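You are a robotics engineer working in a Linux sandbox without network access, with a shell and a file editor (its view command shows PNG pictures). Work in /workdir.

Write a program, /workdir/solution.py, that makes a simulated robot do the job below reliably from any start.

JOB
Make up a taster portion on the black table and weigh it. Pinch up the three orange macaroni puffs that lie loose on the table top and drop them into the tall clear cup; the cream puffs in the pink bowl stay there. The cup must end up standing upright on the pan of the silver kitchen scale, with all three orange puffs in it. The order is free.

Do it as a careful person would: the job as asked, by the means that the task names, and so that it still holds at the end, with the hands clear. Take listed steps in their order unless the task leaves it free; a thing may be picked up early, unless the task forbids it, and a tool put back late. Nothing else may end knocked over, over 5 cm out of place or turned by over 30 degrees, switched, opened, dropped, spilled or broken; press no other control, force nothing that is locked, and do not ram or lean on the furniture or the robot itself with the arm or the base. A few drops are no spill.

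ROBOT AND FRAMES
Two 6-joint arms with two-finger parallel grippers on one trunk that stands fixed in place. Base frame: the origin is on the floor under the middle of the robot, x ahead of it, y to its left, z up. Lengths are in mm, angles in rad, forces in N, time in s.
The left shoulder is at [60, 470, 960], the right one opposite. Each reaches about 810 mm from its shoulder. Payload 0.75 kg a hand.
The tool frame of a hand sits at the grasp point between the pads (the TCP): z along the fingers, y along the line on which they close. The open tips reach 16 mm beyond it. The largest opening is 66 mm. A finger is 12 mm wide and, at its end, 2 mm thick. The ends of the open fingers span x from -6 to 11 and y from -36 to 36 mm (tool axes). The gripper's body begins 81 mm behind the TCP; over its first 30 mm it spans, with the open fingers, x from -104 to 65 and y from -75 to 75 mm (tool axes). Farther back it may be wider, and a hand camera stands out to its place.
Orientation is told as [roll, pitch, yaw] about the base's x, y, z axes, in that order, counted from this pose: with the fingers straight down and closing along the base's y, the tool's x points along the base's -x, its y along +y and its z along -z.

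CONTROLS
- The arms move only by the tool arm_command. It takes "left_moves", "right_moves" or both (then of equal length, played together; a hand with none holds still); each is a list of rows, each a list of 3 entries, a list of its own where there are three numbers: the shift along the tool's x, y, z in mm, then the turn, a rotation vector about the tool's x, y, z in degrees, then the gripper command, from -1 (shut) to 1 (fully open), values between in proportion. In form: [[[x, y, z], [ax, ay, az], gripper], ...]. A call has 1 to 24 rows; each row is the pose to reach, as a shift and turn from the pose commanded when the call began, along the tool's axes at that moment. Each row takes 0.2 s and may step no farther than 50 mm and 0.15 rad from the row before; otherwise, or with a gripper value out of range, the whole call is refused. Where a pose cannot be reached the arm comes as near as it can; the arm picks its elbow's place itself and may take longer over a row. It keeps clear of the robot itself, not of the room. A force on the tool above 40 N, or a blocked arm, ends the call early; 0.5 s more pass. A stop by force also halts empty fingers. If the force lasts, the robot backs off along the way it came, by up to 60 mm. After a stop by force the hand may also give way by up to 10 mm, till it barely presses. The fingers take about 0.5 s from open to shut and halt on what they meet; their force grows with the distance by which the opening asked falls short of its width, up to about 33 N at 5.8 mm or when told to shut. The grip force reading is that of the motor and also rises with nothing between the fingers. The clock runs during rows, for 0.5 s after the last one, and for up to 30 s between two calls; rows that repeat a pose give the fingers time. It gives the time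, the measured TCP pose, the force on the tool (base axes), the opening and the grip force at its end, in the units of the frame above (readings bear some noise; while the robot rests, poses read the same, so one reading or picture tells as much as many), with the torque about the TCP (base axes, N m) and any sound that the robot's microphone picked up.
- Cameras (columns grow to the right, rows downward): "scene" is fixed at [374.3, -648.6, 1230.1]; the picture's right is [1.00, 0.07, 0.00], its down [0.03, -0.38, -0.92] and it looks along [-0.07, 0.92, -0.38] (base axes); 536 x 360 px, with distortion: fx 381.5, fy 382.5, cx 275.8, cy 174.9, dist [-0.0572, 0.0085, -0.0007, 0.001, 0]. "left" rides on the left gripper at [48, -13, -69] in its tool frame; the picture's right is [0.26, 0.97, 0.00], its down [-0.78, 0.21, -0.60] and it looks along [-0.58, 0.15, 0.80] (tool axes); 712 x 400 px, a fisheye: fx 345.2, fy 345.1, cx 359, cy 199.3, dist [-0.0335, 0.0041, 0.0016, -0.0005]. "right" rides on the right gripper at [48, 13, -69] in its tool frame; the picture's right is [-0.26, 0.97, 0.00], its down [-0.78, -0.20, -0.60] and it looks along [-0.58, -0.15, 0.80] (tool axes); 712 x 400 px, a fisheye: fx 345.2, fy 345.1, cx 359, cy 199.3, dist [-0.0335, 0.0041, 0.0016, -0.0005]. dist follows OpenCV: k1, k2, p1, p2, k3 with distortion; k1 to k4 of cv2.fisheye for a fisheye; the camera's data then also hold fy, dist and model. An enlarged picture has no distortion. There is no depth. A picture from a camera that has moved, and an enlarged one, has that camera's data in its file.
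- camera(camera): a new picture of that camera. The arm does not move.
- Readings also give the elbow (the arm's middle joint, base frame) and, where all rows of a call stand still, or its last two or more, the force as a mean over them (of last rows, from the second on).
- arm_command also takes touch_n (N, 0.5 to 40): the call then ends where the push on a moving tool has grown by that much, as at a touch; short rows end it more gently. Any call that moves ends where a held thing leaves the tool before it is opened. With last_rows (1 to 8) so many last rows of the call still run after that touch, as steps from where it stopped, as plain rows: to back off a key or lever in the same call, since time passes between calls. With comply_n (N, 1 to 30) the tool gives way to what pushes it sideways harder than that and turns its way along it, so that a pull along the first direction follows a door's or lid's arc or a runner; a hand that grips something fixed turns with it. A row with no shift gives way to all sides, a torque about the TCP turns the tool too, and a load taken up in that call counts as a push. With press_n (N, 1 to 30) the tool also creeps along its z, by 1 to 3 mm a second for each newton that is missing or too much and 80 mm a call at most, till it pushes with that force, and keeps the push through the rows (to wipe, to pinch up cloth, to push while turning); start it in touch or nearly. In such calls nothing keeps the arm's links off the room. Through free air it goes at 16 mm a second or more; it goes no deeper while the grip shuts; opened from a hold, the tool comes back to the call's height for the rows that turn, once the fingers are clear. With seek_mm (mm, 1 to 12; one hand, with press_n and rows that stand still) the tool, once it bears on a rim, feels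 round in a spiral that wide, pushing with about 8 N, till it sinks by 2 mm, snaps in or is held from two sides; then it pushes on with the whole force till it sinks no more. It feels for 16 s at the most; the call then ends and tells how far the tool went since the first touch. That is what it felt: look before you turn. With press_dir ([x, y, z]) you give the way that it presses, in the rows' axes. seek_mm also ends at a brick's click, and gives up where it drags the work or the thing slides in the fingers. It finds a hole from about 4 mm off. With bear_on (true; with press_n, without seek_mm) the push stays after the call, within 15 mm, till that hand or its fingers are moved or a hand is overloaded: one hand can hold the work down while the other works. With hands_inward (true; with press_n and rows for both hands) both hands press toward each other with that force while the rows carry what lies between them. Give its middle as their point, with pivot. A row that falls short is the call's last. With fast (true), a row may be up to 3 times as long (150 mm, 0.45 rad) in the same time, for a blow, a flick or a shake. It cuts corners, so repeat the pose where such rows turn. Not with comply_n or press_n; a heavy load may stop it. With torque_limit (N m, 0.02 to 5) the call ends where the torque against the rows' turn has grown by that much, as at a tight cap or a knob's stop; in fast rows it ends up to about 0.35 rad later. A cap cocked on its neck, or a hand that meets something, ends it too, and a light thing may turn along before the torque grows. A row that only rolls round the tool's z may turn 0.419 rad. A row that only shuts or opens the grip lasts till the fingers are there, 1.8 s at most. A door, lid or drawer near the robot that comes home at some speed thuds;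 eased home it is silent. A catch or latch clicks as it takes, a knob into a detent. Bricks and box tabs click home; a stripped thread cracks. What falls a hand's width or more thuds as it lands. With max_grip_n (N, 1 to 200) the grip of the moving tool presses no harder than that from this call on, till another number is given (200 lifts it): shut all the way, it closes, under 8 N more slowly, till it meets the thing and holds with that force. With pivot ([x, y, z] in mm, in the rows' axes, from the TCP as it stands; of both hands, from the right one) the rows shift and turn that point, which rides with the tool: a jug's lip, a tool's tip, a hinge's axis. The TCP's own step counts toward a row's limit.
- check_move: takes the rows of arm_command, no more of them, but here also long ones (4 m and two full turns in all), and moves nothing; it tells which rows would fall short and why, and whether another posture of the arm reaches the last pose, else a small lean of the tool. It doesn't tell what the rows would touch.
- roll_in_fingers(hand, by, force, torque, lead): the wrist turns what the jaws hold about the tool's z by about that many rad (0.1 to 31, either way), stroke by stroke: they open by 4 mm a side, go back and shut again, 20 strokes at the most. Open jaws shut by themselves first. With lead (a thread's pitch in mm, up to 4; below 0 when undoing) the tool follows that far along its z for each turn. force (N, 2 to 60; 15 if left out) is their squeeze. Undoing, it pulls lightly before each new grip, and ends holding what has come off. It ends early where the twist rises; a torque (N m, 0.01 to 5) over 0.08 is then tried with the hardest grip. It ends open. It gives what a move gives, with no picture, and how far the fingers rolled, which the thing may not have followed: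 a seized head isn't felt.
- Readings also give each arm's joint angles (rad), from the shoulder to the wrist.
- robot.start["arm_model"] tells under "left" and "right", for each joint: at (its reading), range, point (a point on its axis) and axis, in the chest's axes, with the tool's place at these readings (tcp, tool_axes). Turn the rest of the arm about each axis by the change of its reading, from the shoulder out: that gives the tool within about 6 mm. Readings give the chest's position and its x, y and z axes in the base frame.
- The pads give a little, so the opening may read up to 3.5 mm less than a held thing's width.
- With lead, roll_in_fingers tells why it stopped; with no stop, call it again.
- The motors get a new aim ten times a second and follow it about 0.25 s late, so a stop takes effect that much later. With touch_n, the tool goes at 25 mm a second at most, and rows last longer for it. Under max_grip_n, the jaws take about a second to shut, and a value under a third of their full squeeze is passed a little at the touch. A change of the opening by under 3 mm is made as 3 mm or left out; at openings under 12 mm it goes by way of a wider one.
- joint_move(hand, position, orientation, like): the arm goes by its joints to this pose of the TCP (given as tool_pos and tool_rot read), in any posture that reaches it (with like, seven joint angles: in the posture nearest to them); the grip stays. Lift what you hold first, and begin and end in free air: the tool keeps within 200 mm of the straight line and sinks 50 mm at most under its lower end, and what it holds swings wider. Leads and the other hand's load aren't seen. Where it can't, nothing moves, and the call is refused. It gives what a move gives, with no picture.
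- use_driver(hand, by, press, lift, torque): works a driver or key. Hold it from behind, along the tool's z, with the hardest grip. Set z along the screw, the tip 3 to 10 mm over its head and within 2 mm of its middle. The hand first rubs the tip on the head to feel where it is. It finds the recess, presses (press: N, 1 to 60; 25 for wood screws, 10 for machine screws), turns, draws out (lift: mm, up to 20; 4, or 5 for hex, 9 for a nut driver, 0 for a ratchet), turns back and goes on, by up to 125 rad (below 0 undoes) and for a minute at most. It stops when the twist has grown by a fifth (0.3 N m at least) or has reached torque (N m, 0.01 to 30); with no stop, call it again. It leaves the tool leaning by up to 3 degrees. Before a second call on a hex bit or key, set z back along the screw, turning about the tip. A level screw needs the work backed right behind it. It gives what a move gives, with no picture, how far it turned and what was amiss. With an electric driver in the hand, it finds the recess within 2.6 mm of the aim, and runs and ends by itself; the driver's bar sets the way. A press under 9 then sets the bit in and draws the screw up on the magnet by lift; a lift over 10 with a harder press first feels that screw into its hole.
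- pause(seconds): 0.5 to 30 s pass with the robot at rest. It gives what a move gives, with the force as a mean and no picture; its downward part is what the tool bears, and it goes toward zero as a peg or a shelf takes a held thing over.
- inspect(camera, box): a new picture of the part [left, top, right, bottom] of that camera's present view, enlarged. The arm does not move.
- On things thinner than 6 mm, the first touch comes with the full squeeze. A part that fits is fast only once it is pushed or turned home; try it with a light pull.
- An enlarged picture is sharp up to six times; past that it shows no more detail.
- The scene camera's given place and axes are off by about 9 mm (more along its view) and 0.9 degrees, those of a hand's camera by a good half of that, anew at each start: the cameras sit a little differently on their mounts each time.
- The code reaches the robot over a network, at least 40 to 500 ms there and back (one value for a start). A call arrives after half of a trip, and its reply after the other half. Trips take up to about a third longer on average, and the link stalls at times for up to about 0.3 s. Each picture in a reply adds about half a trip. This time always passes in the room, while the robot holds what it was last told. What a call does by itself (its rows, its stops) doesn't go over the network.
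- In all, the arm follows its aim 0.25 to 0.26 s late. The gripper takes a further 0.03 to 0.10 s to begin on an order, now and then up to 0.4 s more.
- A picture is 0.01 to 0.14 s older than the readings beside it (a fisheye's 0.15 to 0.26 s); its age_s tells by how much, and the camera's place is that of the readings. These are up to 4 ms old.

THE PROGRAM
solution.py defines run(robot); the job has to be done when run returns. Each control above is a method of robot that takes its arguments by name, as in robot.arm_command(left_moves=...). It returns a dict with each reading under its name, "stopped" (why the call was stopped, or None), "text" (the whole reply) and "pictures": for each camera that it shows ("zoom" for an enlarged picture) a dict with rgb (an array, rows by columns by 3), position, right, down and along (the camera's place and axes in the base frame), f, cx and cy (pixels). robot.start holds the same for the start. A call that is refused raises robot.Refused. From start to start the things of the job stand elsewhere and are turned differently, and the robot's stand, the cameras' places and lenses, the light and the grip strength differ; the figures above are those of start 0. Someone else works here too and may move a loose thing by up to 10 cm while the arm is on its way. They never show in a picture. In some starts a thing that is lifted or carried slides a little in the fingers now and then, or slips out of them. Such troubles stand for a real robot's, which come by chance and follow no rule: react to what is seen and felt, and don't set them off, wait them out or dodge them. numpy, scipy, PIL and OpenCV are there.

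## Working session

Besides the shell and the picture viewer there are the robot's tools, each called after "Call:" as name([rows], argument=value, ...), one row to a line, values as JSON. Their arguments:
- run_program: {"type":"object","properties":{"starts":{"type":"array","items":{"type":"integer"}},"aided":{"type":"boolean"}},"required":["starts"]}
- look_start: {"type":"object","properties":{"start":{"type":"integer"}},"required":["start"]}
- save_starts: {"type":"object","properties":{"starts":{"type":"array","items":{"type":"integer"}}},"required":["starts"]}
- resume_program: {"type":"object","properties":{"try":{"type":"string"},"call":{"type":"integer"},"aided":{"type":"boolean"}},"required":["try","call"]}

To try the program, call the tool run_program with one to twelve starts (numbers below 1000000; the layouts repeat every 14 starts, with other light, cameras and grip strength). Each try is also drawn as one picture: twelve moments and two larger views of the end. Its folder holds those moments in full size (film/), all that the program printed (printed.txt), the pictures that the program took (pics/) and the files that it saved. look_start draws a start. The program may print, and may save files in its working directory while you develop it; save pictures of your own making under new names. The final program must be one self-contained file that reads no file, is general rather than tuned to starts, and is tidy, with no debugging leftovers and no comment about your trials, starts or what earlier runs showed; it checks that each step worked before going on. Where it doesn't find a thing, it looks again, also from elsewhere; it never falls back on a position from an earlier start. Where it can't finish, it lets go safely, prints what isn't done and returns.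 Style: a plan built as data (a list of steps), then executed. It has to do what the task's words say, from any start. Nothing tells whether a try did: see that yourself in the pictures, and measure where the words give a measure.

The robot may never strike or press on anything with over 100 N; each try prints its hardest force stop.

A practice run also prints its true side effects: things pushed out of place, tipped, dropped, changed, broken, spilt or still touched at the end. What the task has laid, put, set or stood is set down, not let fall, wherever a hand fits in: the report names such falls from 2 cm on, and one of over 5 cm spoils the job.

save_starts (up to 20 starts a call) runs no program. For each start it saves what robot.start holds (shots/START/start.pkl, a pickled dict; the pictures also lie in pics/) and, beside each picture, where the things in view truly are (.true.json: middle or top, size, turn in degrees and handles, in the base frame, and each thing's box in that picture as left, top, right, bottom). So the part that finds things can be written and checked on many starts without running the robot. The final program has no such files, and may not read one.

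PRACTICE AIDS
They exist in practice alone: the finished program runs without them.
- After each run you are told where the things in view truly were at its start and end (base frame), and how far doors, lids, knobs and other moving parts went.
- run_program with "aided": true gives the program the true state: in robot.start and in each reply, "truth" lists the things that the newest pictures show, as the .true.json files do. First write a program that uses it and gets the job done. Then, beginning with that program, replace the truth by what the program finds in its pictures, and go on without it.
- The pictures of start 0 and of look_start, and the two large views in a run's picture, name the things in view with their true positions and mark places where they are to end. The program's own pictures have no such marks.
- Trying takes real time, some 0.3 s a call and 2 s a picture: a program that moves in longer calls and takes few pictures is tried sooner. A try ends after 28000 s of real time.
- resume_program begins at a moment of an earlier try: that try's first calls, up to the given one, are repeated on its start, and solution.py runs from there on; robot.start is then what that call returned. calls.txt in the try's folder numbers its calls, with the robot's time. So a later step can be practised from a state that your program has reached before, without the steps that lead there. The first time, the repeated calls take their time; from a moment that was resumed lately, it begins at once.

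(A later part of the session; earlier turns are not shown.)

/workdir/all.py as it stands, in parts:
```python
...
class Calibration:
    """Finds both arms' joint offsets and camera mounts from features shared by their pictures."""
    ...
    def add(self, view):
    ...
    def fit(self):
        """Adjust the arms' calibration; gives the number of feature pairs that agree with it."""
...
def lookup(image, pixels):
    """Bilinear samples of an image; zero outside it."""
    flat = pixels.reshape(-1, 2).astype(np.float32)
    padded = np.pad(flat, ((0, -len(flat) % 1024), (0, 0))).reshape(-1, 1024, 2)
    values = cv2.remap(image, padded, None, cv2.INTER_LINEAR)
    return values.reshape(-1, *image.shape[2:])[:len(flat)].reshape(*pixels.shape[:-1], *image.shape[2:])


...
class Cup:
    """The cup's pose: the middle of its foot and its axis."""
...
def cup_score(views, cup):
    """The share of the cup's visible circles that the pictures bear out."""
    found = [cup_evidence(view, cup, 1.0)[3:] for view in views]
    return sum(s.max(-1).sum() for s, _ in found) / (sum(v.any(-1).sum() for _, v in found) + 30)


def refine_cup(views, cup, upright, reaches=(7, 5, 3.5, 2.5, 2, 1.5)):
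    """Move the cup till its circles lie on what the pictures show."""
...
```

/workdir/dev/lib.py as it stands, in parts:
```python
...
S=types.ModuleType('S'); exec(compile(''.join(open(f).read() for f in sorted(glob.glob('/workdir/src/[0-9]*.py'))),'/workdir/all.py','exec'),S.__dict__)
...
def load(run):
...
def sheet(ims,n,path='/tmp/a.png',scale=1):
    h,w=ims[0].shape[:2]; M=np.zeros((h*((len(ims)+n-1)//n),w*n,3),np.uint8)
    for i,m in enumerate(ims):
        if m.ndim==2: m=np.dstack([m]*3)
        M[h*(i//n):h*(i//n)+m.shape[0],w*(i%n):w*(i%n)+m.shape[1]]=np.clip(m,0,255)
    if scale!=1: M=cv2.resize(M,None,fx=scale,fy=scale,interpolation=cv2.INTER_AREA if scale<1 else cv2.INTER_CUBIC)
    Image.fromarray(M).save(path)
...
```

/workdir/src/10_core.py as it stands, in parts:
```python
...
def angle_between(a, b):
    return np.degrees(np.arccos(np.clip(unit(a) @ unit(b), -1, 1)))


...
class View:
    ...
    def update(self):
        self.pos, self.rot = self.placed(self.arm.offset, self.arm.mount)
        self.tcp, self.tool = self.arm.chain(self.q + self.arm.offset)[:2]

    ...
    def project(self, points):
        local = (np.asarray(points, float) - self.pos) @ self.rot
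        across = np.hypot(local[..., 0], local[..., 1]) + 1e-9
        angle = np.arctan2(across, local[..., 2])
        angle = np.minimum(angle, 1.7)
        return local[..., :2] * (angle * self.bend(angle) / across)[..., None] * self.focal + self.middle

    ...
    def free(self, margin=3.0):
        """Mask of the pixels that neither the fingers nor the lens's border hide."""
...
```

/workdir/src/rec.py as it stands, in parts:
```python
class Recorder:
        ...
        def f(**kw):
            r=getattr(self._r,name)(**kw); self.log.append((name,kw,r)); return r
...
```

```bash
cd /workdir && cat runs/007_start12/notes.txt; echo ======; cat runs/007_start2/notes.txt; ls runs/007_start2 runs/007_start2/film; tail -22 runs/007_start2/calls.txt | cut -c1-250
```

```text
39 cal 3988
39 cup [663.  145.3 722. ] 0.7
39 grasp 35
42 hover [([662.0, 149.0, 795.0], 0)]
42 cup [664.5 146.4 722.4] 0.8
44 hover2 [([662.0, 149.0, 795.0], 0)]
44 cup [664.4 146.4 722.6] 0.8
46 down [ 0.5 -0.5 -0.8]
47 down [([662.0, 149.0, 795.0], 0)]
48 w 4.5 8.0
49 w 4.5 8.1
51 gripped [([661.0, 148.0, 796.0], 1)]
54 lifted [([660.0, 150.0, 823.0], 1)]
54 4.5 8.1
57 carried [([376.0, 198.0, 824.0], 1)]
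57 4.5 8.1
60 set [([377.0, 196.0, 814.0], 1)]
60 [ 0.7 -1.6  0.7] [2.7, 0.2, 7.4]
62 opened [([379.0, 196.0, 813.0], 0)]
64 left [([379.0, 196.0, 813.0], 0)]
67 cup [381.3 193.6 739.6] 0.7
69 puffs [([311.0, -83.0, 728.0], 0), ([349.0, -91.0, 728.0], 0), ([449.0, 7.0, 728.0], 0)]
69 seen [312.  -82.7 730. ] [1.  0.3 0. ] 184.1 166.0
71 puffs [([311.0, -83.0, 728.0], 0), ([349.0, -91.0, 728.0], 0), ([449.0, 7.0, 728.0], 0)]
71 seen [313.2 -82.1 730. ] [1.2 0.6 0. ] 152.1 126.7
72 down [ 0.1  0.8 -0.4] [-4.1, -4.9, 4.6]
74 w 14.2 6.0
75 w 14.2 5.7
77 w 14.0 5.6
77 lifted [([310.0, -84.0, 779.0], 0), ([349.0, -91.0, 728.0], 0), ([449.0, 7.0, 728.0], 0)]
80 w 14.0 57
82 dropped [([380.0, 181.0, 749.0], 90), ([349.0, -91.0, 728.0], 0), ([449.0, 7.0, 728.0], 0)]
82 
85 puffs [([380.0, 181.0, 749.0], 90), ([349.0, -91.0, 728.0], 0), ([449.0, 7.0, 728.0], 0)]
85 seen [824.  136.2 730. ] [475.  227.2   0. ] 774.8 672.3
======
39 cal 3541
39 cup [594.2 120.5 721.3] 0.8
39 grasp 20
42 hover [([598.0, 115.0, 795.0], 0)]
42 cup [594.3 121.3 721. ] 0.8
44 hover2 [([598.0, 115.0, 795.0], 0)]
44 cup [594.8 121.  721.2] 0.7
46 down [1.6 0.4 0.1]
47 down [([598.0, 115.0, 795.0], 0)]
48 w 3.3 9.4
49 w 3.3 9.5
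51 gripped [([604.0, 112.0, 799.0], 4)]
54 lifted [([607.0, 112.0, 828.0], 5)]
54 3.3 4.4
57 carried [([390.0, 90.0, 827.0], 5)]
57 3.3 4.2
60 set [([389.0, 89.0, 815.0], 5)]
60 [-1.3 -0.8 -0.9] [3.0, -4.5, 7.5]
62 opened [([396.0, 90.0, 813.0], 0)]
64 left [([396.0, 90.0, 813.0], 0)]
67 cup [392.9  93.5 739.6] 0.7
69 puffs [([302.0, -120.0, 728.0], 0), ([336.0, -163.0, 728.0], 0), ([447.0, -182.0, 728.0], 0)]
69 seen [ 301.5 -116.4  729.3] [-0.5  3.6  0. ] 170.0 157.2
72 puffs [([302.0, -120.0, 728.0], 0), ([336.0, -163.0, 728.0], 0), ([447.0, -182.0, 728.0], 0)]
72 seen [ 303.  -116.4  729.3] [ 1.5 -0.   0. ] 134.2 116.7
73 down [-1.1 -1.4  0. ] [-8.0, -9.7, 7.5]
75 w 13.5 5.6
76 w 13.5 6.5
78 w 13.5 6.1
78 lifted [([302.0, -121.0, 776.0], 0), ([336.0, -163.0, 728.0], 0), ([447.0, -182.0, 728.0], 0)]
81 w 13.5 30
83 dropped [([395.0, 80.0, 750.0], 0), ([336.0, -163.0, 728.0], 0), ([447.0, -182.0, 728.0], 0)]
83 
86 puffs [([395.0, 80.0, 750.0], 0), ([336.0, -163.0, 728.0], 0), ([447.0, -182.0, 728.0], 0)]
86 seen [ 447.7 -177.1  729.3] [111.7 -14.1   0. ] 223.8 214.1
88 puffs [([395.0, 80.0, 750.0], 0), ([336.0, -163.0, 728.0], 0), ([447.0, -182.0, 728.0], 0)]
88 seen [ 337.  -159.   729.3] [1. 4. 0.] 111.3 111.7
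90 down [ 0.7  0.3 -1.1] [-3.8, -6.5, -9.2]
92 w 14.1 4.4
93 w 14.1 4.2
95 w 14.1 4.8
95 lifted [([395.0, 80.0, 750.0], 0), ([336.0, -163.0, 779.0], 0), ([447.0, -182.0, 728.0], 0)]
98 w 14.1 30
100 dropped [([395.0, 80.0, 750.0], 0), ([379.0, -83.0, 728.0], 180), ([447.0, -182.0, 728.0], 0)]
100 
100 arm_command was refused: row 6 steps farther than a row can; nothing moved clock: 170.4
left_tool_pos: [331.8, 290.0, 1039.8]
left_tool_rot: [-0.004, 0.028, -1.267]
left_ft_force: [0.4, -1.8, -7.5]
left_mean force: [0.62, -1.39, -8.46]
left_ft_torque: [-0.29, -0.31, 0.03]
left_grip_width: 66.0
left_gripper_force: 0.1
left_joint angles: [0.593, -0.091, 0.0, 1.744, -0.014, 1.515, -0.672]
left_elbow: [87.0, 451.9, 1264.0]
right_tool_pos: [305.9, -167.5, 907.2]
right_tool_rot: [-0.019, -0.782, 0.867]
right_ft_force: [0.5, -0.5, -1.3]
right_mean force: [1.42, -0.8, -1.46]
right_ft_torque: [0.11, 0.22, 0.38]
right_grip_width: 30.0
right_gripper_force: 0.1
right_joint angles: [0.916, -0.066, 0.0, 2.433, 1.464, -0.054, -1.431]
right_elbow: [84.0, -438.8, 1262.9]
right joints allow a turn about the tool's z of: [4.887, -1.745]
chest position: [-0.2, -0.1, 959.9]
chest axes: [[1.0, 0.0, 0.0], [0.0, 1.0, 0.0], [0.0, 0.0, 1.0]]
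heard: thud
101 lost [([395.0, 80.0, 750.0], 0), ([379.0, -83.0, 728.0], 180), ([447.0, -182.0, 728.0], 0)]
runs/007_start2:
calls.txt
film
film.png
log.pkl
notes.txt
pics
printed.txt
solution.py

runs/007_start2/film:
00_0s.png
01_11s.png
02_24s.png
03_40s.png
04_55s.png
05_75s.png
06_95s.png
07_112s.png
08_126s.png
09_143s.png
10_162s.png
11_172s.png
80 143.0 s camera
81 143.4 s camera
82 145.9 s arm_command
83 146.1 s camera
84 149.6 s arm_command
85 153.5 s arm_command
86 153.7 s camera
87 155.8 s arm_command
88 156.1 s camera
89 157.9 s arm_command
90 159.3 s arm_command
91 159.4 s camera
92 162.1 s arm_command
93 163.5 s arm_command
94 165.2 s arm_command
95 165.4 s camera
96 168.2 s arm_command
97 168.4 s camera
98 168.7 s camera
99 170.4 s arm_command
100 170.6 s camera
101 171.1 s camera
```

View /workdir/runs/007_start8/film.png

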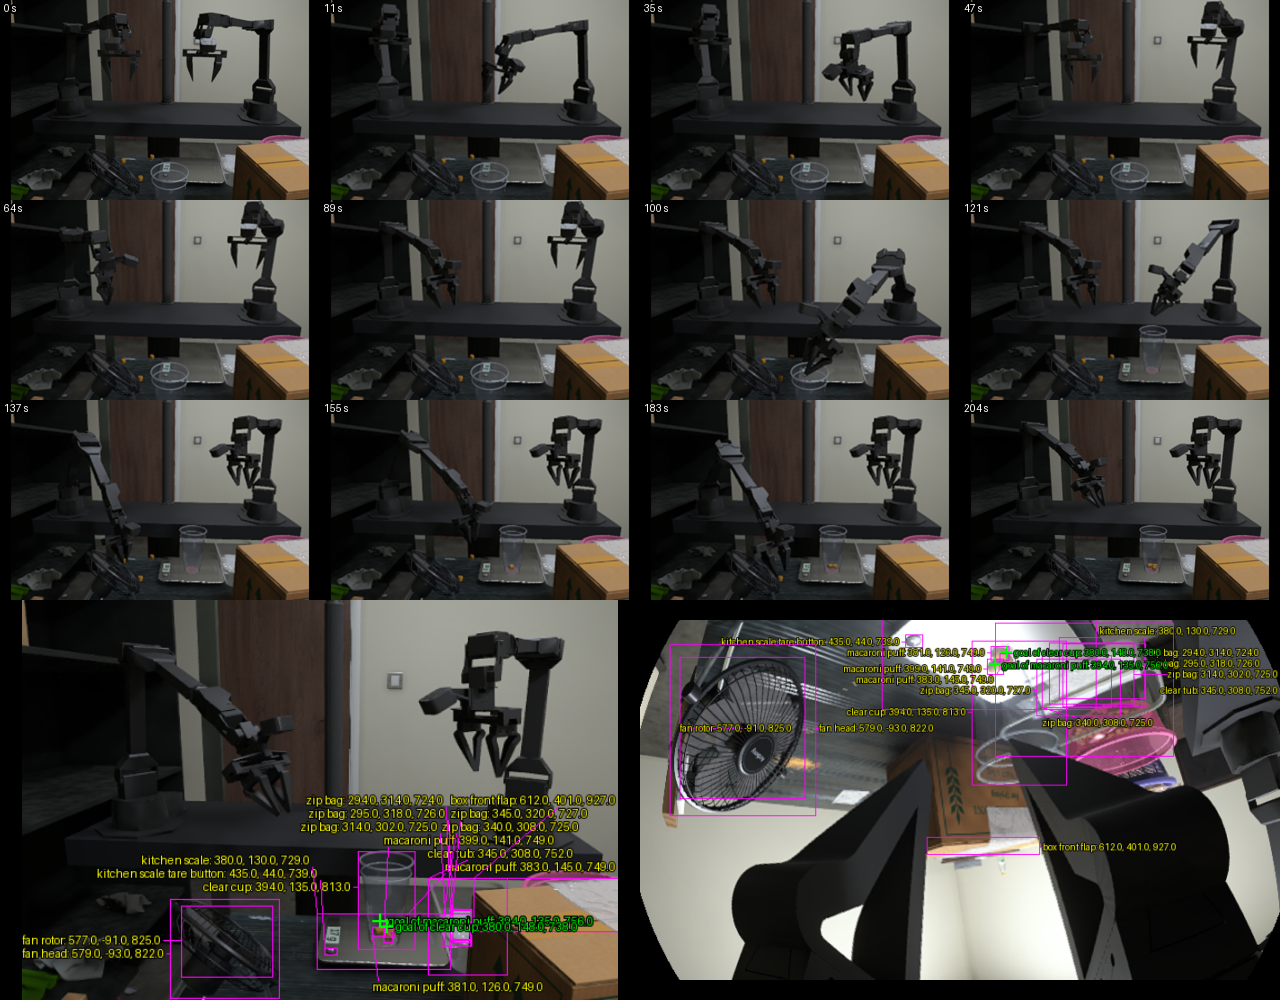

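```bash
cd /workdir && cat > dev/d1.py <<'E'
from lib import *
st,log,arms,views=load('007_start12')
for n,(name,kw,r) in enumerate(log):
    if n>74 and name!='camera': print(n+1,name,len(kw.get('right_moves',[])),r['right_joint angles'],r['stopped'])
st,log,arms,views=load('007_start8')
vs={v.call:v for v in views}; print(sorted(vs))
sheet([vs[c].rgb for c in (42,44,47,50,53,54,56,57)],2,scale=0.9)
E
cd dev && python3 d1.py
```

```text
76 arm_command 5 [1.019, 0.51, 0.0, 1.836, -0.061, 0.536, -0.052] None
78 arm_command 21 [1.145, 0.918, 0.0, 0.934, -0.045, 0.309, -0.068] None
81 arm_command 3 [1.145, 0.92, 0.0, 0.934, -0.061, 0.304, -0.058] None
83 arm_command 16 [0.97, 0.087, 0.0, 2.152, 2.066, 0.169, -2.283] None
84 arm_command 18 [0.974, 0.063, 0.0, 2.136, 1.325, 0.117, -1.515] None
86 arm_command 22 [0.986, 0.183, 0.0, 2.101, 2.222, 0.129, -2.419] None
[0, 5, 7, 9, 11, 13, 15, 18, 20, 23, 25, 27, 29, 31, 33, 36, 38, 42, 44, 47, 50, 51, 53, 54, 56, 57, 59, 60, 62, 64, 66, 67, 69, 71, 73, 77, 79, 80, 82, 85, 87, 89, 93, 95, 96, 98, 101, 103, 105, 109, 111, 112, 114, 116, 117]
```

View /tmp/a.png

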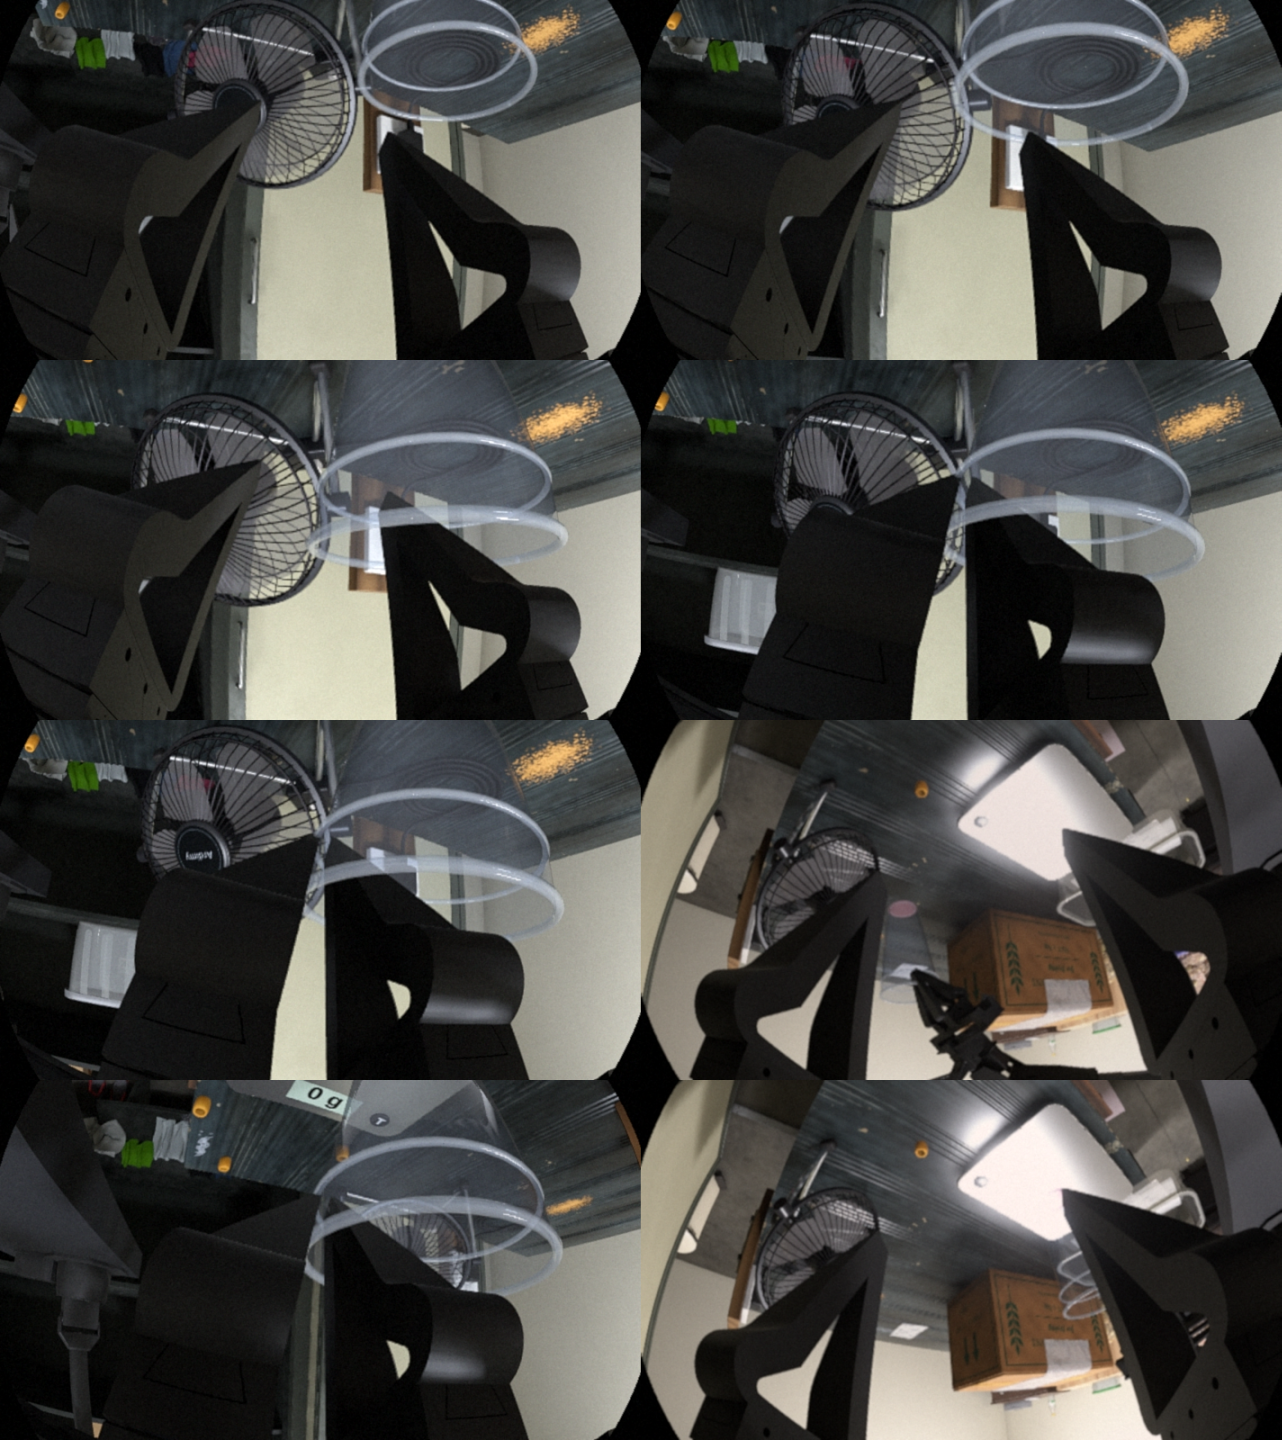

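```bash
cd /workdir && cat > dev/d2.py <<'E'
from lib import *
for run in ('007_start8','007_start2','007_start12','007_start0'):
    st,log,arms,views=load(run); C=S.Calibration(arms)
    for v in views:
        if v.call<39: C.add(v)
    C.fit()
    for v in views: v.update()
    pickle.dump({h:(a.offset,a.mount) for h,a in arms.items()},open(f'/workdir/runs/{run}/cal.pkl','wb'))
    vs={v.call:v for v in views}
    tr=lambda v:[t for t in v.truth if t['name']=='clear cup']
    cup=S.refine_cup([vs[44]],S.Cup(np.array(tr(vs[44])[0]['centre'])-[0,0,75]),True)
    v0=vs[47]; local=(v0.tool.T@(cup.foot-v0.tcp), v0.tool.T@cup.axis)
    for c in (47,50,53,56,59,62,64):
        v=vs[c]; cup=S.Cup(v.tcp+v.tool@local[0],v.tool@local[1])
        if c==64: cup=last
        s0=S.cup_score([v],cup); cup=S.refine_cup([v],cup,False); last=cup
        t=tr(v)
        print(run,c,round(s0,2),round(S.cup_score([v],cup),2),cup.foot+75*cup.axis,round(cup.tilt,1),cup.axis,t and (t[0]['centre'],t[0]['tilt']))
        local=(v.tool.T@(cup.foot-v.tcp), v.tool.T@cup.axis)
st,log,arms,views=load('007_start8')
vs={v.call:v for v in views}
sheet([vs[c].rgb for c in (85,87,89,93,95,96,114,117)],2,scale=0.9)
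E
cd dev && python3 d2.py
```

```text
007_start8 47 0.54 0.53 [636.65  69.29 793.44] 0.5 [ 0.01 -0.    1.  ] ([637.0, 70.0, 795.0], 0)
007_start8 50 0.38 0.54 [640.67  65.71 797.26] 6.5 [-0.11  0.03  0.99] ([641.0, 67.0, 799.0], 7)
007_start8 53 0.49 0.5 [640.43  66.57 825.22] 6.4 [-0.11  0.03  0.99] ([641.0, 67.0, 827.0], 7)
007_start8 56 0.39 0.59 [384.53 140.33 823.89] 7.9 [-0.11  0.08  0.99] ([385.0, 142.0, 824.0], 8)
007_start8 59 0.59 0.59 [385.71 139.65 815.54] 7.9 [-0.11  0.08  0.99] ([386.0, 142.0, 816.0], 8)
007_start8 62 0.33 0.63 [387.79 136.13 814.71] 4.3 [-0.06  0.04  1.  ] ([388.0, 138.0, 815.0], 5)
007_start8 64 0.61 0.76 [393.09 133.03 812.86] 0.3 [0. 0. 1.] ([394.0, 134.0, 813.0], 0)
007_start2 47 0.7 0.71 [594.32 121.61 796.46] 0.2 [ 0. -0.  1.] ([598.0, 115.0, 795.0], 0)
007_start2 50 0.31 0.64 [600.64 118.73 799.96] 3.8 [-0.06 -0.02  1.  ] ([604.0, 112.0, 799.0], 4)
007_start2 53 0.59 0.65 [602.8  119.14 828.65] 4.9 [-0.08 -0.02  1.  ] ([607.0, 112.0, 828.0], 5)
007_start2 56 0.65 0.65 [386.71  95.36 829.01] 5.0 [-0.08 -0.02  1.  ] ([390.0, 90.0, 827.0], 5)
007_start2 59 0.65 0.65 [385.22  94.04 816.48] 4.8 [-0.08 -0.02  1.  ] ([389.0, 89.0, 815.0], 5)
007_start2 62 0.5 0.59 [384.45  95.8  818.7 ] 3.3 [-0.05 -0.02  1.  ] ([396.0, 90.0, 813.0], 0)
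007_start2 64 0.39 0.71 [393.    93.88 814.96] 1.7 [-0.03  0.01  1.  ] ([396.0, 90.0, 813.0], 0)
007_start12 47 0.52 0.55 [663.93 146.4  796.91] 0.7 [0.01 0.   1.  ] ([662.0, 149.0, 795.0], 0)
007_start12 50 0.49 0.51 [665.53 148.1  794.84] 2.9 [-0.01 -0.05  1.  ] ([661.0, 148.0, 796.0], 1)
007_start12 53 0.46 0.52 [663.27 146.63 824.94] 1.0 [-0.02 -0.    1.  ] ([660.0, 150.0, 823.0], 1)
007_start12 56 0.57 0.57 [380.68 196.73 825.51] 1.1 [-0.02  0.    1.  ] ([376.0, 198.0, 824.0], 1)
007_start12 59 0.56 0.56 [381.5  195.14 815.32] 1.8 [-0.03  0.01  1.  ] ([377.0, 196.0, 814.0], 1)
007_start12 62 0.52 0.59 [382.54 194.34 815.24] 0.3 [0.   0.01 1.  ] ([379.0, 196.0, 813.0], 0)
007_start12 64 0.74 0.74 [381.95 194.22 815.35] 0.1 [0. 0. 1.] ([379.0, 196.0, 813.0], 0)
007_start0 47 0.72 0.72 [536.85  99.2  796.14] 0.3 [0.   0.01 1.  ] ([537.0, 96.0, 795.0], 0)
007_start0 50 0.65 0.71 [537.54  96.91 796.63] 0.6 [-0.01 -0.01  1.  ] ([538.0, 94.0, 796.0], 1)
007_start0 53 0.72 0.72 [537.36  97.54 824.97] 0.7 [-0.01 -0.01  1.  ] ([538.0, 94.0, 824.0], 1)
007_start0 56 0.69 0.67 [381.88 146.37 824.94] 1.0 [-0.02 -0.01  1.  ] ([382.0, 145.0, 824.0], 1)
007_start0 59 0.63 0.67 [381.51 145.39 813.95] 0.9 [-0.01 -0.01  1.  ] ([381.0, 143.0, 814.0], 1)
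007_start0 62 0.54 0.75 [381.35 146.63 814.1 ] 0.2 [0. 0. 1.] ([382.0, 144.0, 813.0], 0)
007_start0 64 0.66 0.66 [380.96 146.76 814.62] 0.3 [ 0. -0.  1.] ([382.0, 144.0, 813.0], 0)
```

View /tmp/a.png

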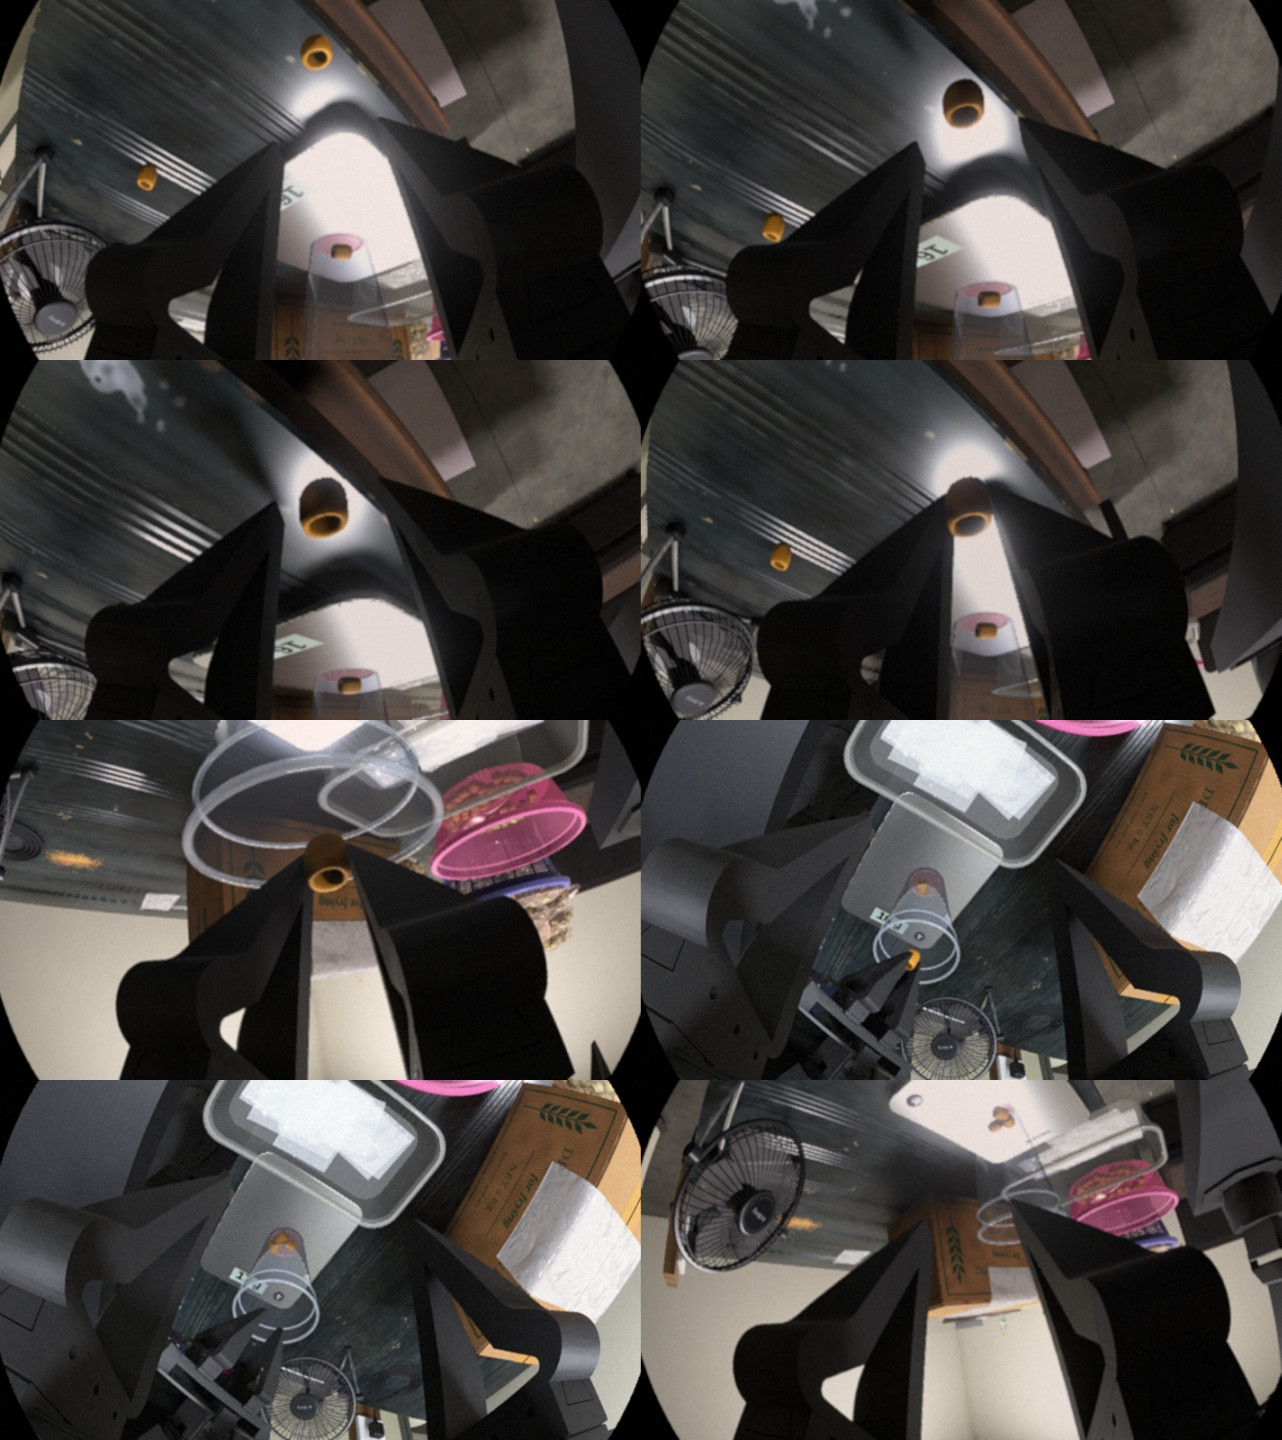

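```bash
cd /workdir && cat >> dev/lib.py <<'E'
import os
def cal(run,last=39):
    st,log,arms,views=load(run); f=f'/workdir/runs/{run}/cal.pkl'
    if not os.path.exists(f):
        C=S.Calibration(arms)
        for v in views:
            if v.call<last: C.add(v)
        C.fit(); pickle.dump({h:(a.offset,a.mount) for h,a in arms.items()},open(f,'wb'))
    for h,(o,m) in pickle.load(open(f,'rb')).items(): arms[h].offset,arms[h].mount=o,m
    for v in views: v.update()
    return st,log,arms,views
def truth(st,name): return [np.array(t.get('centre')) for t in st['truth'] if t['name']==name and t['centre'][1]<300]
def topmap(P,zlo=700,zhi=980,res=2):
    im=np.zeros((900//res,1100//res,3),np.uint8); P=P[np.argsort(P[:,2])]
    r=((950-P[:,0])/res).astype(int); c=((600-P[:,1])/res).astype(int); ok=(r>=0)&(r<im.shape[0])&(c>=0)&(c<im.shape[1])
    col=cv2.applyColorMap(np.clip((P[:,2]-zlo)/(zhi-zlo)*255,0,255).astype(np.uint8)[:,None],cv2.COLORMAP_TURBO)[:,0,::-1]
    im[r[ok],c[ok]]=col[ok]
    for x in range(100,950,100): cv2.putText(im,str(x),(0,(950-x)//res+4),0,0.35,(255,255,255))
    for y in range(-400,600,100): cv2.putText(im,str(y),((600-y)//res-10,im.shape[0]-3),0,0.35,(255,255,255))
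    return im
E
cat > dev/d3.py <<'E'
from lib import *
from scipy.spatial import cKDTree
unit=S.unit
def stereo(a,b):
    base=np.linalg.norm(b.pos-a.pos); e1=(b.pos-a.pos)/base
    e2=unit(np.cross(a.rot[:,2]+b.rot[:,2],e1)); e3=np.cross(e1,e2)
    step=np.radians(0.25)
    al,be=np.meshgrid(np.arange(-340,240)*step,np.arange(-260,260)*step)
    rays=np.sin(al)[...,None]*e1+np.cos(al)[...,None]*(np.cos(be)[...,None]*e3+np.sin(be)[...,None]*e2)
    ims=[];fr=[]
    for v in (a,b):
        px=v.project(v.pos+rays*100).astype(np.float32)
        g=np.log(cv2.GaussianBlur(v.rgb.astype(np.float32).mean(2),(0,0),0.7)+25)
        g=cv2.remap(g,px,None,cv2.INTER_LINEAR,borderMode=cv2.BORDER_REPLICATE); f=cv2.remap(v.free().astype(np.uint8),px,None,cv2.INTER_NEAREST)>0
        d=(g-cv2.GaussianBlur(g,(0,0),6))*f
        ims.append(d); fr.append(f)
    sg=cv2.StereoSGBM_create(0,128,5,P1=200,P2=1200,disp12MaxDiff=1,uniquenessRatio=12,speckleWindowSize=40,speckleRange=2,preFilterCap=31,mode=cv2.STEREO_SGBM_MODE_SGBM_3WAY)
    disp=sg.compute(*[np.clip(128+200*d,0,255).astype(np.uint8) for d in ims]).astype(np.float32)/16
    X,Y=np.meshgrid(np.arange(disp.shape[1],dtype=np.float32),np.arange(disp.shape[0],dtype=np.float32))
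    w=cv2.remap(ims[1],X-disp,Y,cv2.INTER_LINEAR); f=cv2.remap(fr[1].astype(np.uint8),X-disp,Y,cv2.INTER_NEAREST)>0
    bl=lambda x:cv2.blur(x,(7,7))
    ga,gb=np.gradient(ims[0],axis=1),np.gradient(w,axis=1)
    ncc=bl(ga*gb)/np.sqrt((bl(ga*ga)+2e-5)*(bl(gb*gb)+2e-5))
    ok=(disp>8)&(cv2.erode((fr[0]&f).astype(np.uint8),np.ones((5,5)))>0)&(ncc>0.65)
    r=base*np.cos(al[ok]-disp[ok]*step)/np.sin(disp[ok]*step)
    return a.pos+rays[ok]*r[:,None]
ims=[]
for run in ('007_start8','007_start2','007_start12','007_start0'):
    st,log,arms,views=cal(run); V=[v for v in views if v.call<39]; t=time.time()
    pairs=[(a,b) for i,a in enumerate(V) for b in V[i+1:] if 40<np.linalg.norm(a.pos-b.pos)<140 and S.angle_between(a.rot[:,2],b.rot[:,2])<60]
    cl=[stereo(a,b) for a,b in pairs]
    cl=[c[(c[:,2]>600)&(c[:,2]<1100)&(np.abs(c[:,1])<700)&(c[:,0]>0)&(c[:,0]<1000)] for c in cl]
    cl=[np.unique(np.round(c/4),axis=0)*4 for c in cl]
    allp=np.unique(np.concatenate(cl),axis=0)
    votes=sum(np.isfinite(cKDTree(c).query(allp,distance_upper_bound=7)[0]).astype(int) for c in cl if len(c))
    P=allp[votes>=3]; print(run,len(pairs),len(allp),len(P),time.time()-t)
    ims.append(topmap(P))
sheet(ims,2,scale=1.3)
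E
cd dev && python3 d3.py
```

```text
007_start8 27 73607 36544 4.79468560218811
007_start2 25 65613 37862 4.731400489807129
007_start12 27 62220 30322 4.766373634338379
007_start0 27 58984 31280 4.928704500198364
```

View /tmp/a.png

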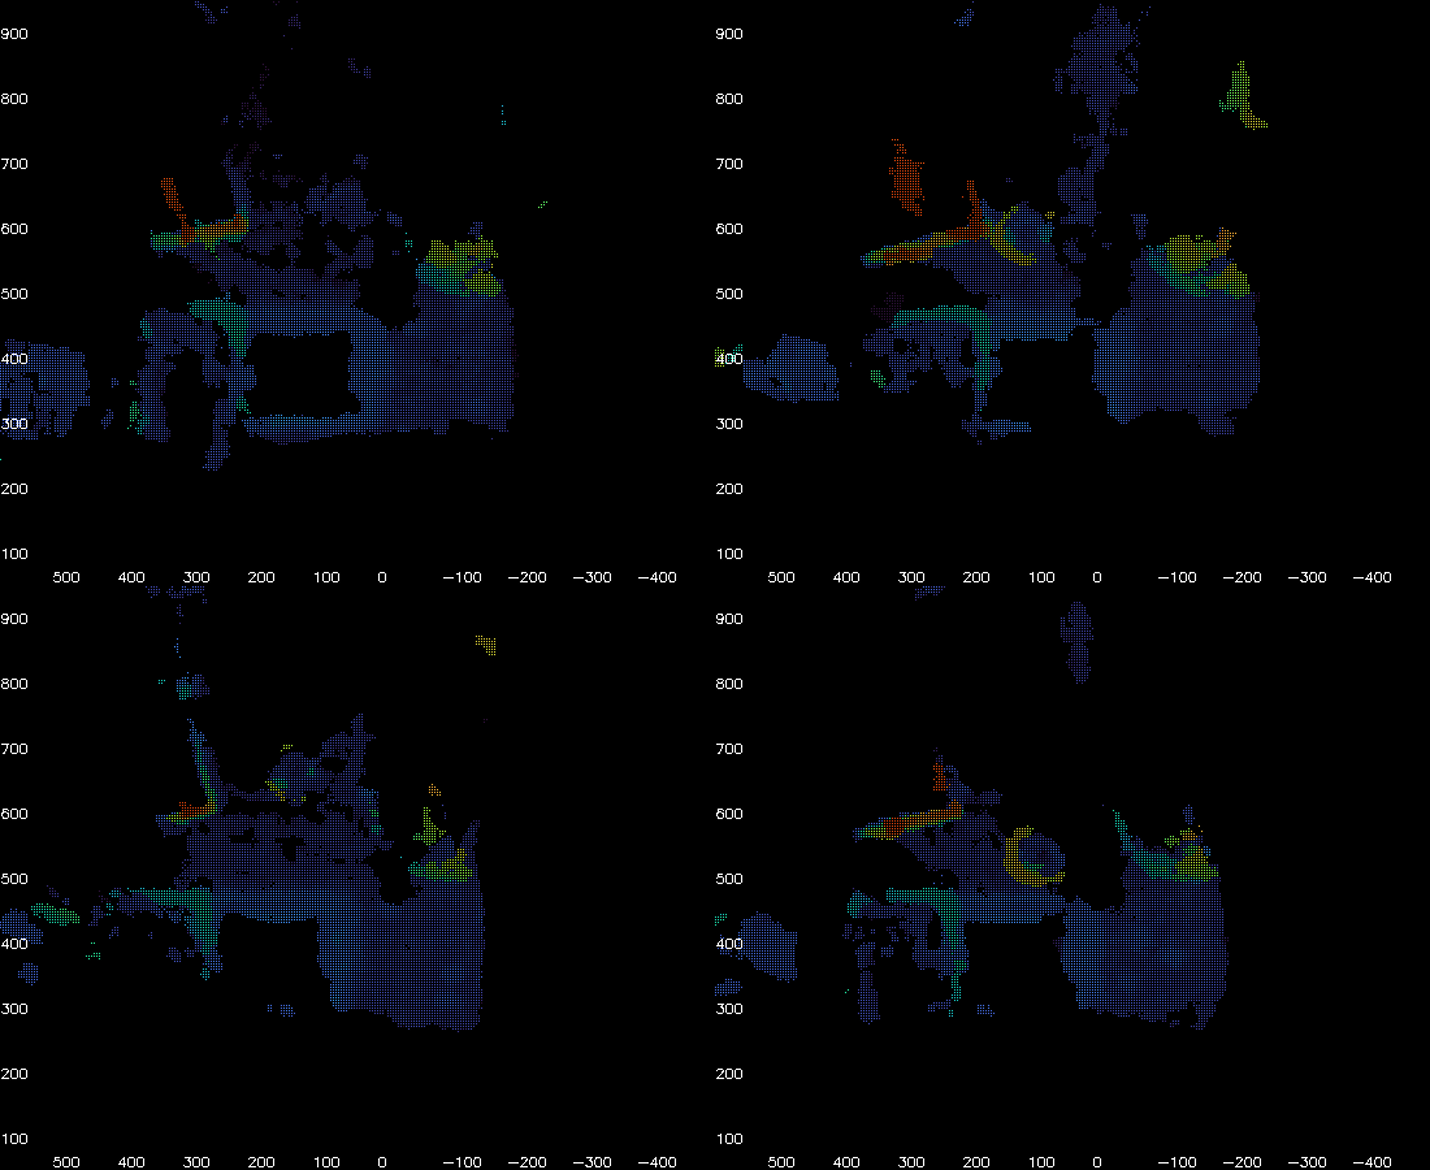

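```bash
cd /workdir && cat > dev/d4.py <<'E'
from lib import *
ims=[]
for run in ('007_start8','007_start2','006_start6'):
    st,log,arms,views=cal(run); V=[v for v in views if v.call<39]; t=time.time()
    if not ims: print(arms['left'].limits.T,arms['left'].home,arms['left'].points,arms['right'].limits.T)
    X,Y=np.meshgrid(np.arange(850,200,-2.),np.arange(520,-420,-2.),indexing='ij')
    P=np.dstack([X,Y,X*0+738]); G=0;W=0;cols=[]
    for v in V:
        px=v.project(P); c=S.lookup(v.rgb.astype(np.float32),px); f=S.lookup(v.free().astype(np.float32),px)>0.99
        g=np.log(c.mean(2)+20); f=cv2.erode(f.astype(np.uint8),np.ones((5,5)))>0
        g=cv2.GaussianBlur(g,(0,0),0.8); gr=np.dstack(np.gradient(g)); gr/=np.linalg.norm(gr,axis=2,keepdims=True)+0.04
        G=G+gr*f[...,None]; W=W+f; cols.append(np.where(f[...,None],c,np.nan))
    G=G/(W+2)[...,None]
    med=np.nan_to_num(np.nanmedian(cols,0))
    ims+= [255*(med/255)**0.7, np.dstack([128+200*G[...,0],128+200*G[...,1],W*12])]
    print(time.time()-t, [t for t in st['truth'] if t['name']=='kitchen scale'][0]['centre'] if 'truth' in st else '')
sheet(ims,2,scale=1.4)
E
cd dev && python3 d4.py 2>&1 | grep -v -i warn
```

```text
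  med=np.nan_to_num(np.nanmedian(cols,0))
[[-3.05 -1.82  0.03 -3.05 -1.83 -3.05]
 [ 3.05  1.22  3.11  3.05  2.2   3.05]] [0.88 0.12 1.43 0.   1.6  0.87] [[  59.99  469.99  911.9 ]
 [  59.99  469.99  960.  ]
 [ 121.58  396.18 1250.4 ]
 [ 249.55  242.55 1254.1 ]
 [ 313.63  165.74 1256.  ]
 [ 312.63  166.64 1151.2 ]] [[-3.05 -1.82  0.03 -3.05 -1.83 -3.05]
 [ 3.05  1.22  3.11  3.05  2.2   3.05]]
1.3658511638641357 [380.0, 130.0, 729.0]
0.948366641998291 [380.0, 80.0, 729.0]
0.5690226554870605 [380.0, 80.0, 729.0]
```

View /tmp/a.png

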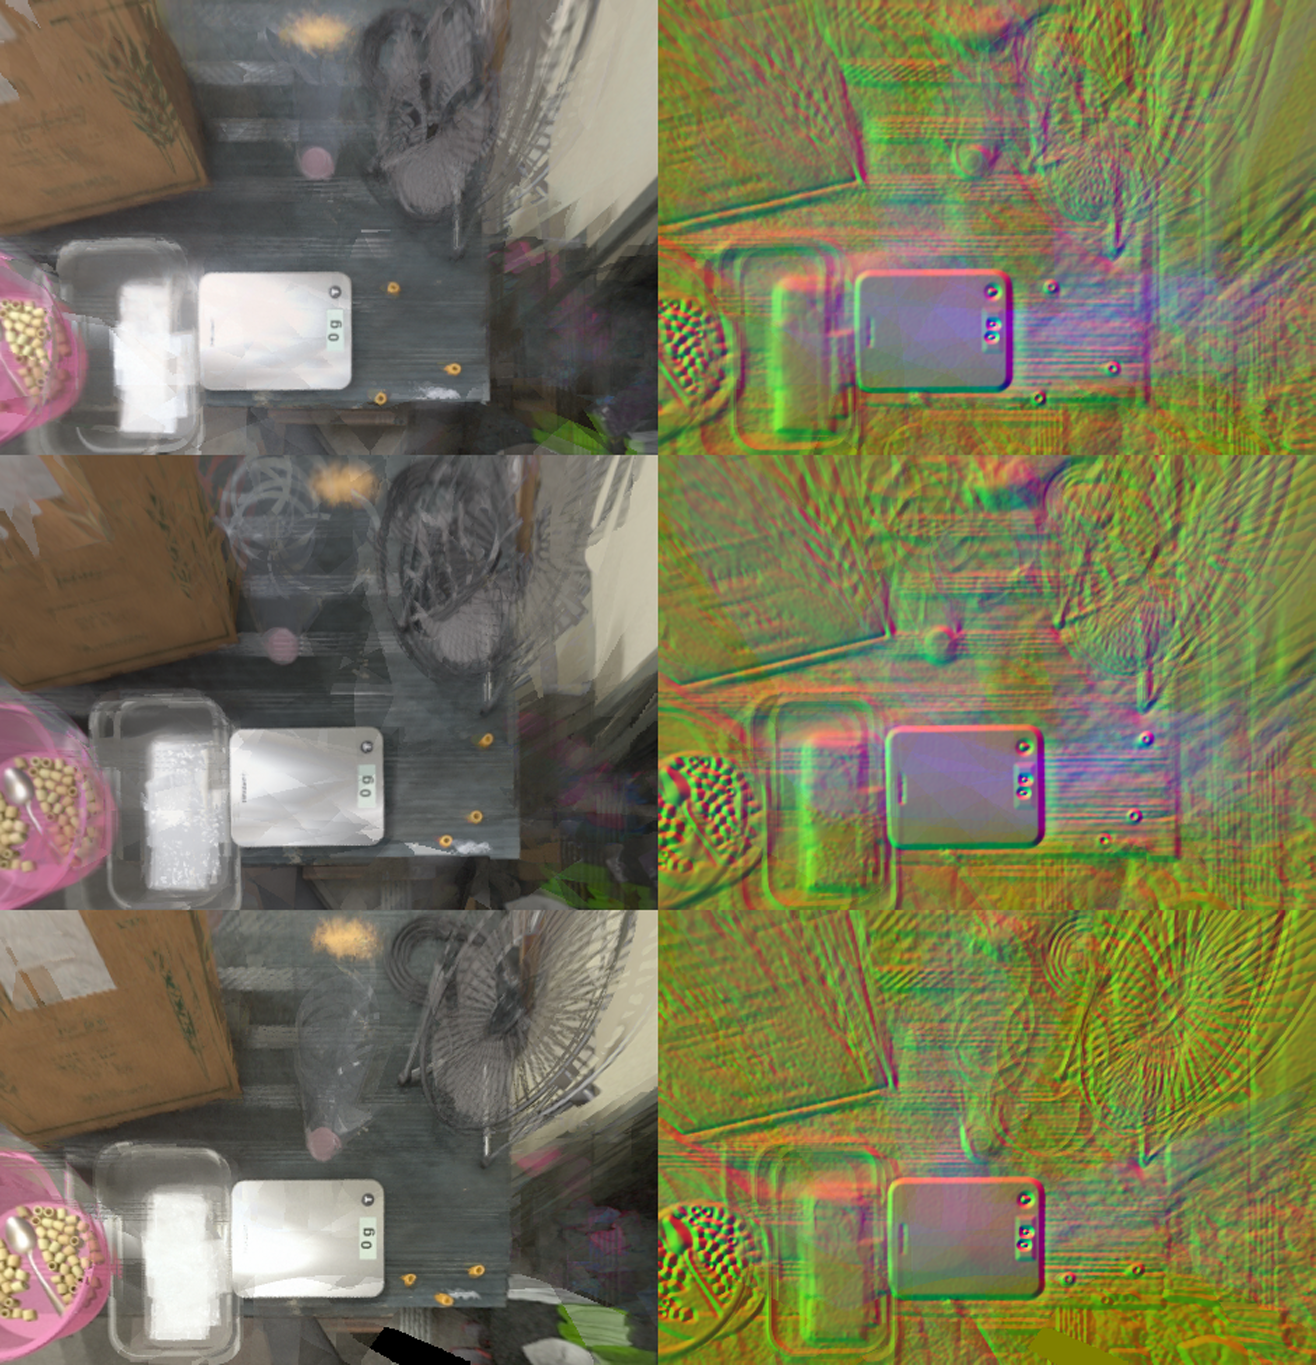

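```bash
cd /workdir && cat > dev/d5.py <<'E'
from lib import *
ims=[]
def warmth(rgb):
    r,g,b=cv2.GaussianBlur(rgb.astype(np.float32),(0,0),0.8).transpose(2,0,1)
    return r,g,b
for run,calls in (('007_start8',(71,87,89,93,95,114)),('007_start0',(71,73,77,79,105,118)),('007_start2',(72,74,78,80,86,83)),('007_start12',(69,71,73,77,79,82))):
    st,log,arms,views=cal(run); vs={v.call:v for v in views}
    for c in calls:
        v=vs[c]; P=np.array([t['centre'] for t in v.truth if t['name']=='macaroni puff' and t['centre'][1]<250])
        p=P[np.argmin(np.linalg.norm(P-v.pos,axis=1))]; uv=v.project(p); h=int(345*22/np.linalg.norm(p-v.pos))
        crop=cv2.getRectSubPix(v.rgb,(2*h,2*h),tuple(map(float,uv))); ims.append(cv2.resize(crop,(200,200),interpolation=cv2.INTER_CUBIC))
        k=ims[-1]; print(run,c,k[75,100],k[100,100],k[125,100],k[100,80],'bg',k[20,100],k[100,15])
sheet(ims,6)
E
cd dev && python3 d5.py
```

```text
007_start8 71 [40 27 13] [168 120  63] [31 21 11] [96 62 19] bg [63 63 65] [54 53 51]
007_start8 87 [36 26 21] [119  85  53] [70 61 59] [64 44 30] bg [14 16 16] [106 105 112]
007_start8 89 [31 27 27] [45 30 18] [55 36 17] [36 25 19] bg [36 36 39] [10 10 11]
007_start8 93 [54 44 39] [46 41 37] [58 55 58] [51 39 32] bg [224 212 209] [92 94 96]
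007_start8 95 [51 33 17] [41 28 14] [26 17 11] [55 37 17] bg [150 147 147] [78 59 49]
007_start8 114 [110  83  53] [140 106  64] [120  89  56] [140 106  66] bg [109 111 114] [94 83 88]
007_start0 71 [46 31 15] [76 51 18] [37 23  7] [59 40 12] bg [97 96 97] [46 48 47]
007_start0 73 [28 18  1] [37 25  5] [164 119  58] [25 16  2] bg [108 111 110] [32 35 31]
007_start0 77 [57 37 11] [74 49 15] [174 132  71] [46 30 10] bg [117 123 121] [55 59 59]
007_start0 79 [68 45 16] [39 26 14] [181 127  41] [30 27 22] bg [62 60 59] [117  91  73]
007_start0 105 [55 45 33] [62 44 22] [88 61 22] [62 38 12] bg [44 47 41] [54 57 57]
007_start0 118 [145 112  79] [162 128  91] [141 111  86] [154 123  89] bg [105 100  96] [98 77 62]
007_start2 72 [45 30 15] [96 62 23] [49 33 23] [51 34 14] bg [50 53 52] [58 61 61]
007_start2 74 [44 34 23] [53 39 25] [47 36 26] [34 26 17] bg [82 82 83] [50 53 52]
007_start2 78 [49 32  8] [56 34  9] [39 24  7] [57 40 12] bg [86 91 91] [61 63 62]
007_start2 80 [56 45 35] [57 42 26] [155 112  61] [32 32 33] bg [140 142 150] [159 158 163]
007_start2 86 [93 95 97] [93 95 97] [93 95 97] [73 76 77] bg [93 95 97] [56 60 59]
007_start2 83 [129  96  63] [93 68 44] [111  92  74] [91 68 46] bg [94 80 83] [80 82 86]
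007_start12 69 [116  75  17] [131 101  62] [85 62 21] [210 154  71] bg [57 65 66] [57 64 64]
007_start12 71 [37 25 14] [134  96  47] [48 40 33] [65 44 20] bg [66 70 70] [49 54 54]
007_start12 73 [45 40 35] [50 43 40] [35 35 35] [37 29 22] bg [136 140 144] [57 63 64]
007_start12 77 [43 31 22] [43 29 13] [10  8  6] [36 22  9] bg [150 157 162] [61 66 68]
007_start12 79 [46 30 17] [35 23 10] [9 7 6] [46 32 14] bg [82 65 55] [95 74 58]
007_start12 82 [124 102  84] [163 126  83] [166 146 124] [141 110  77] bg [92 75 73] [112 112 108]
```

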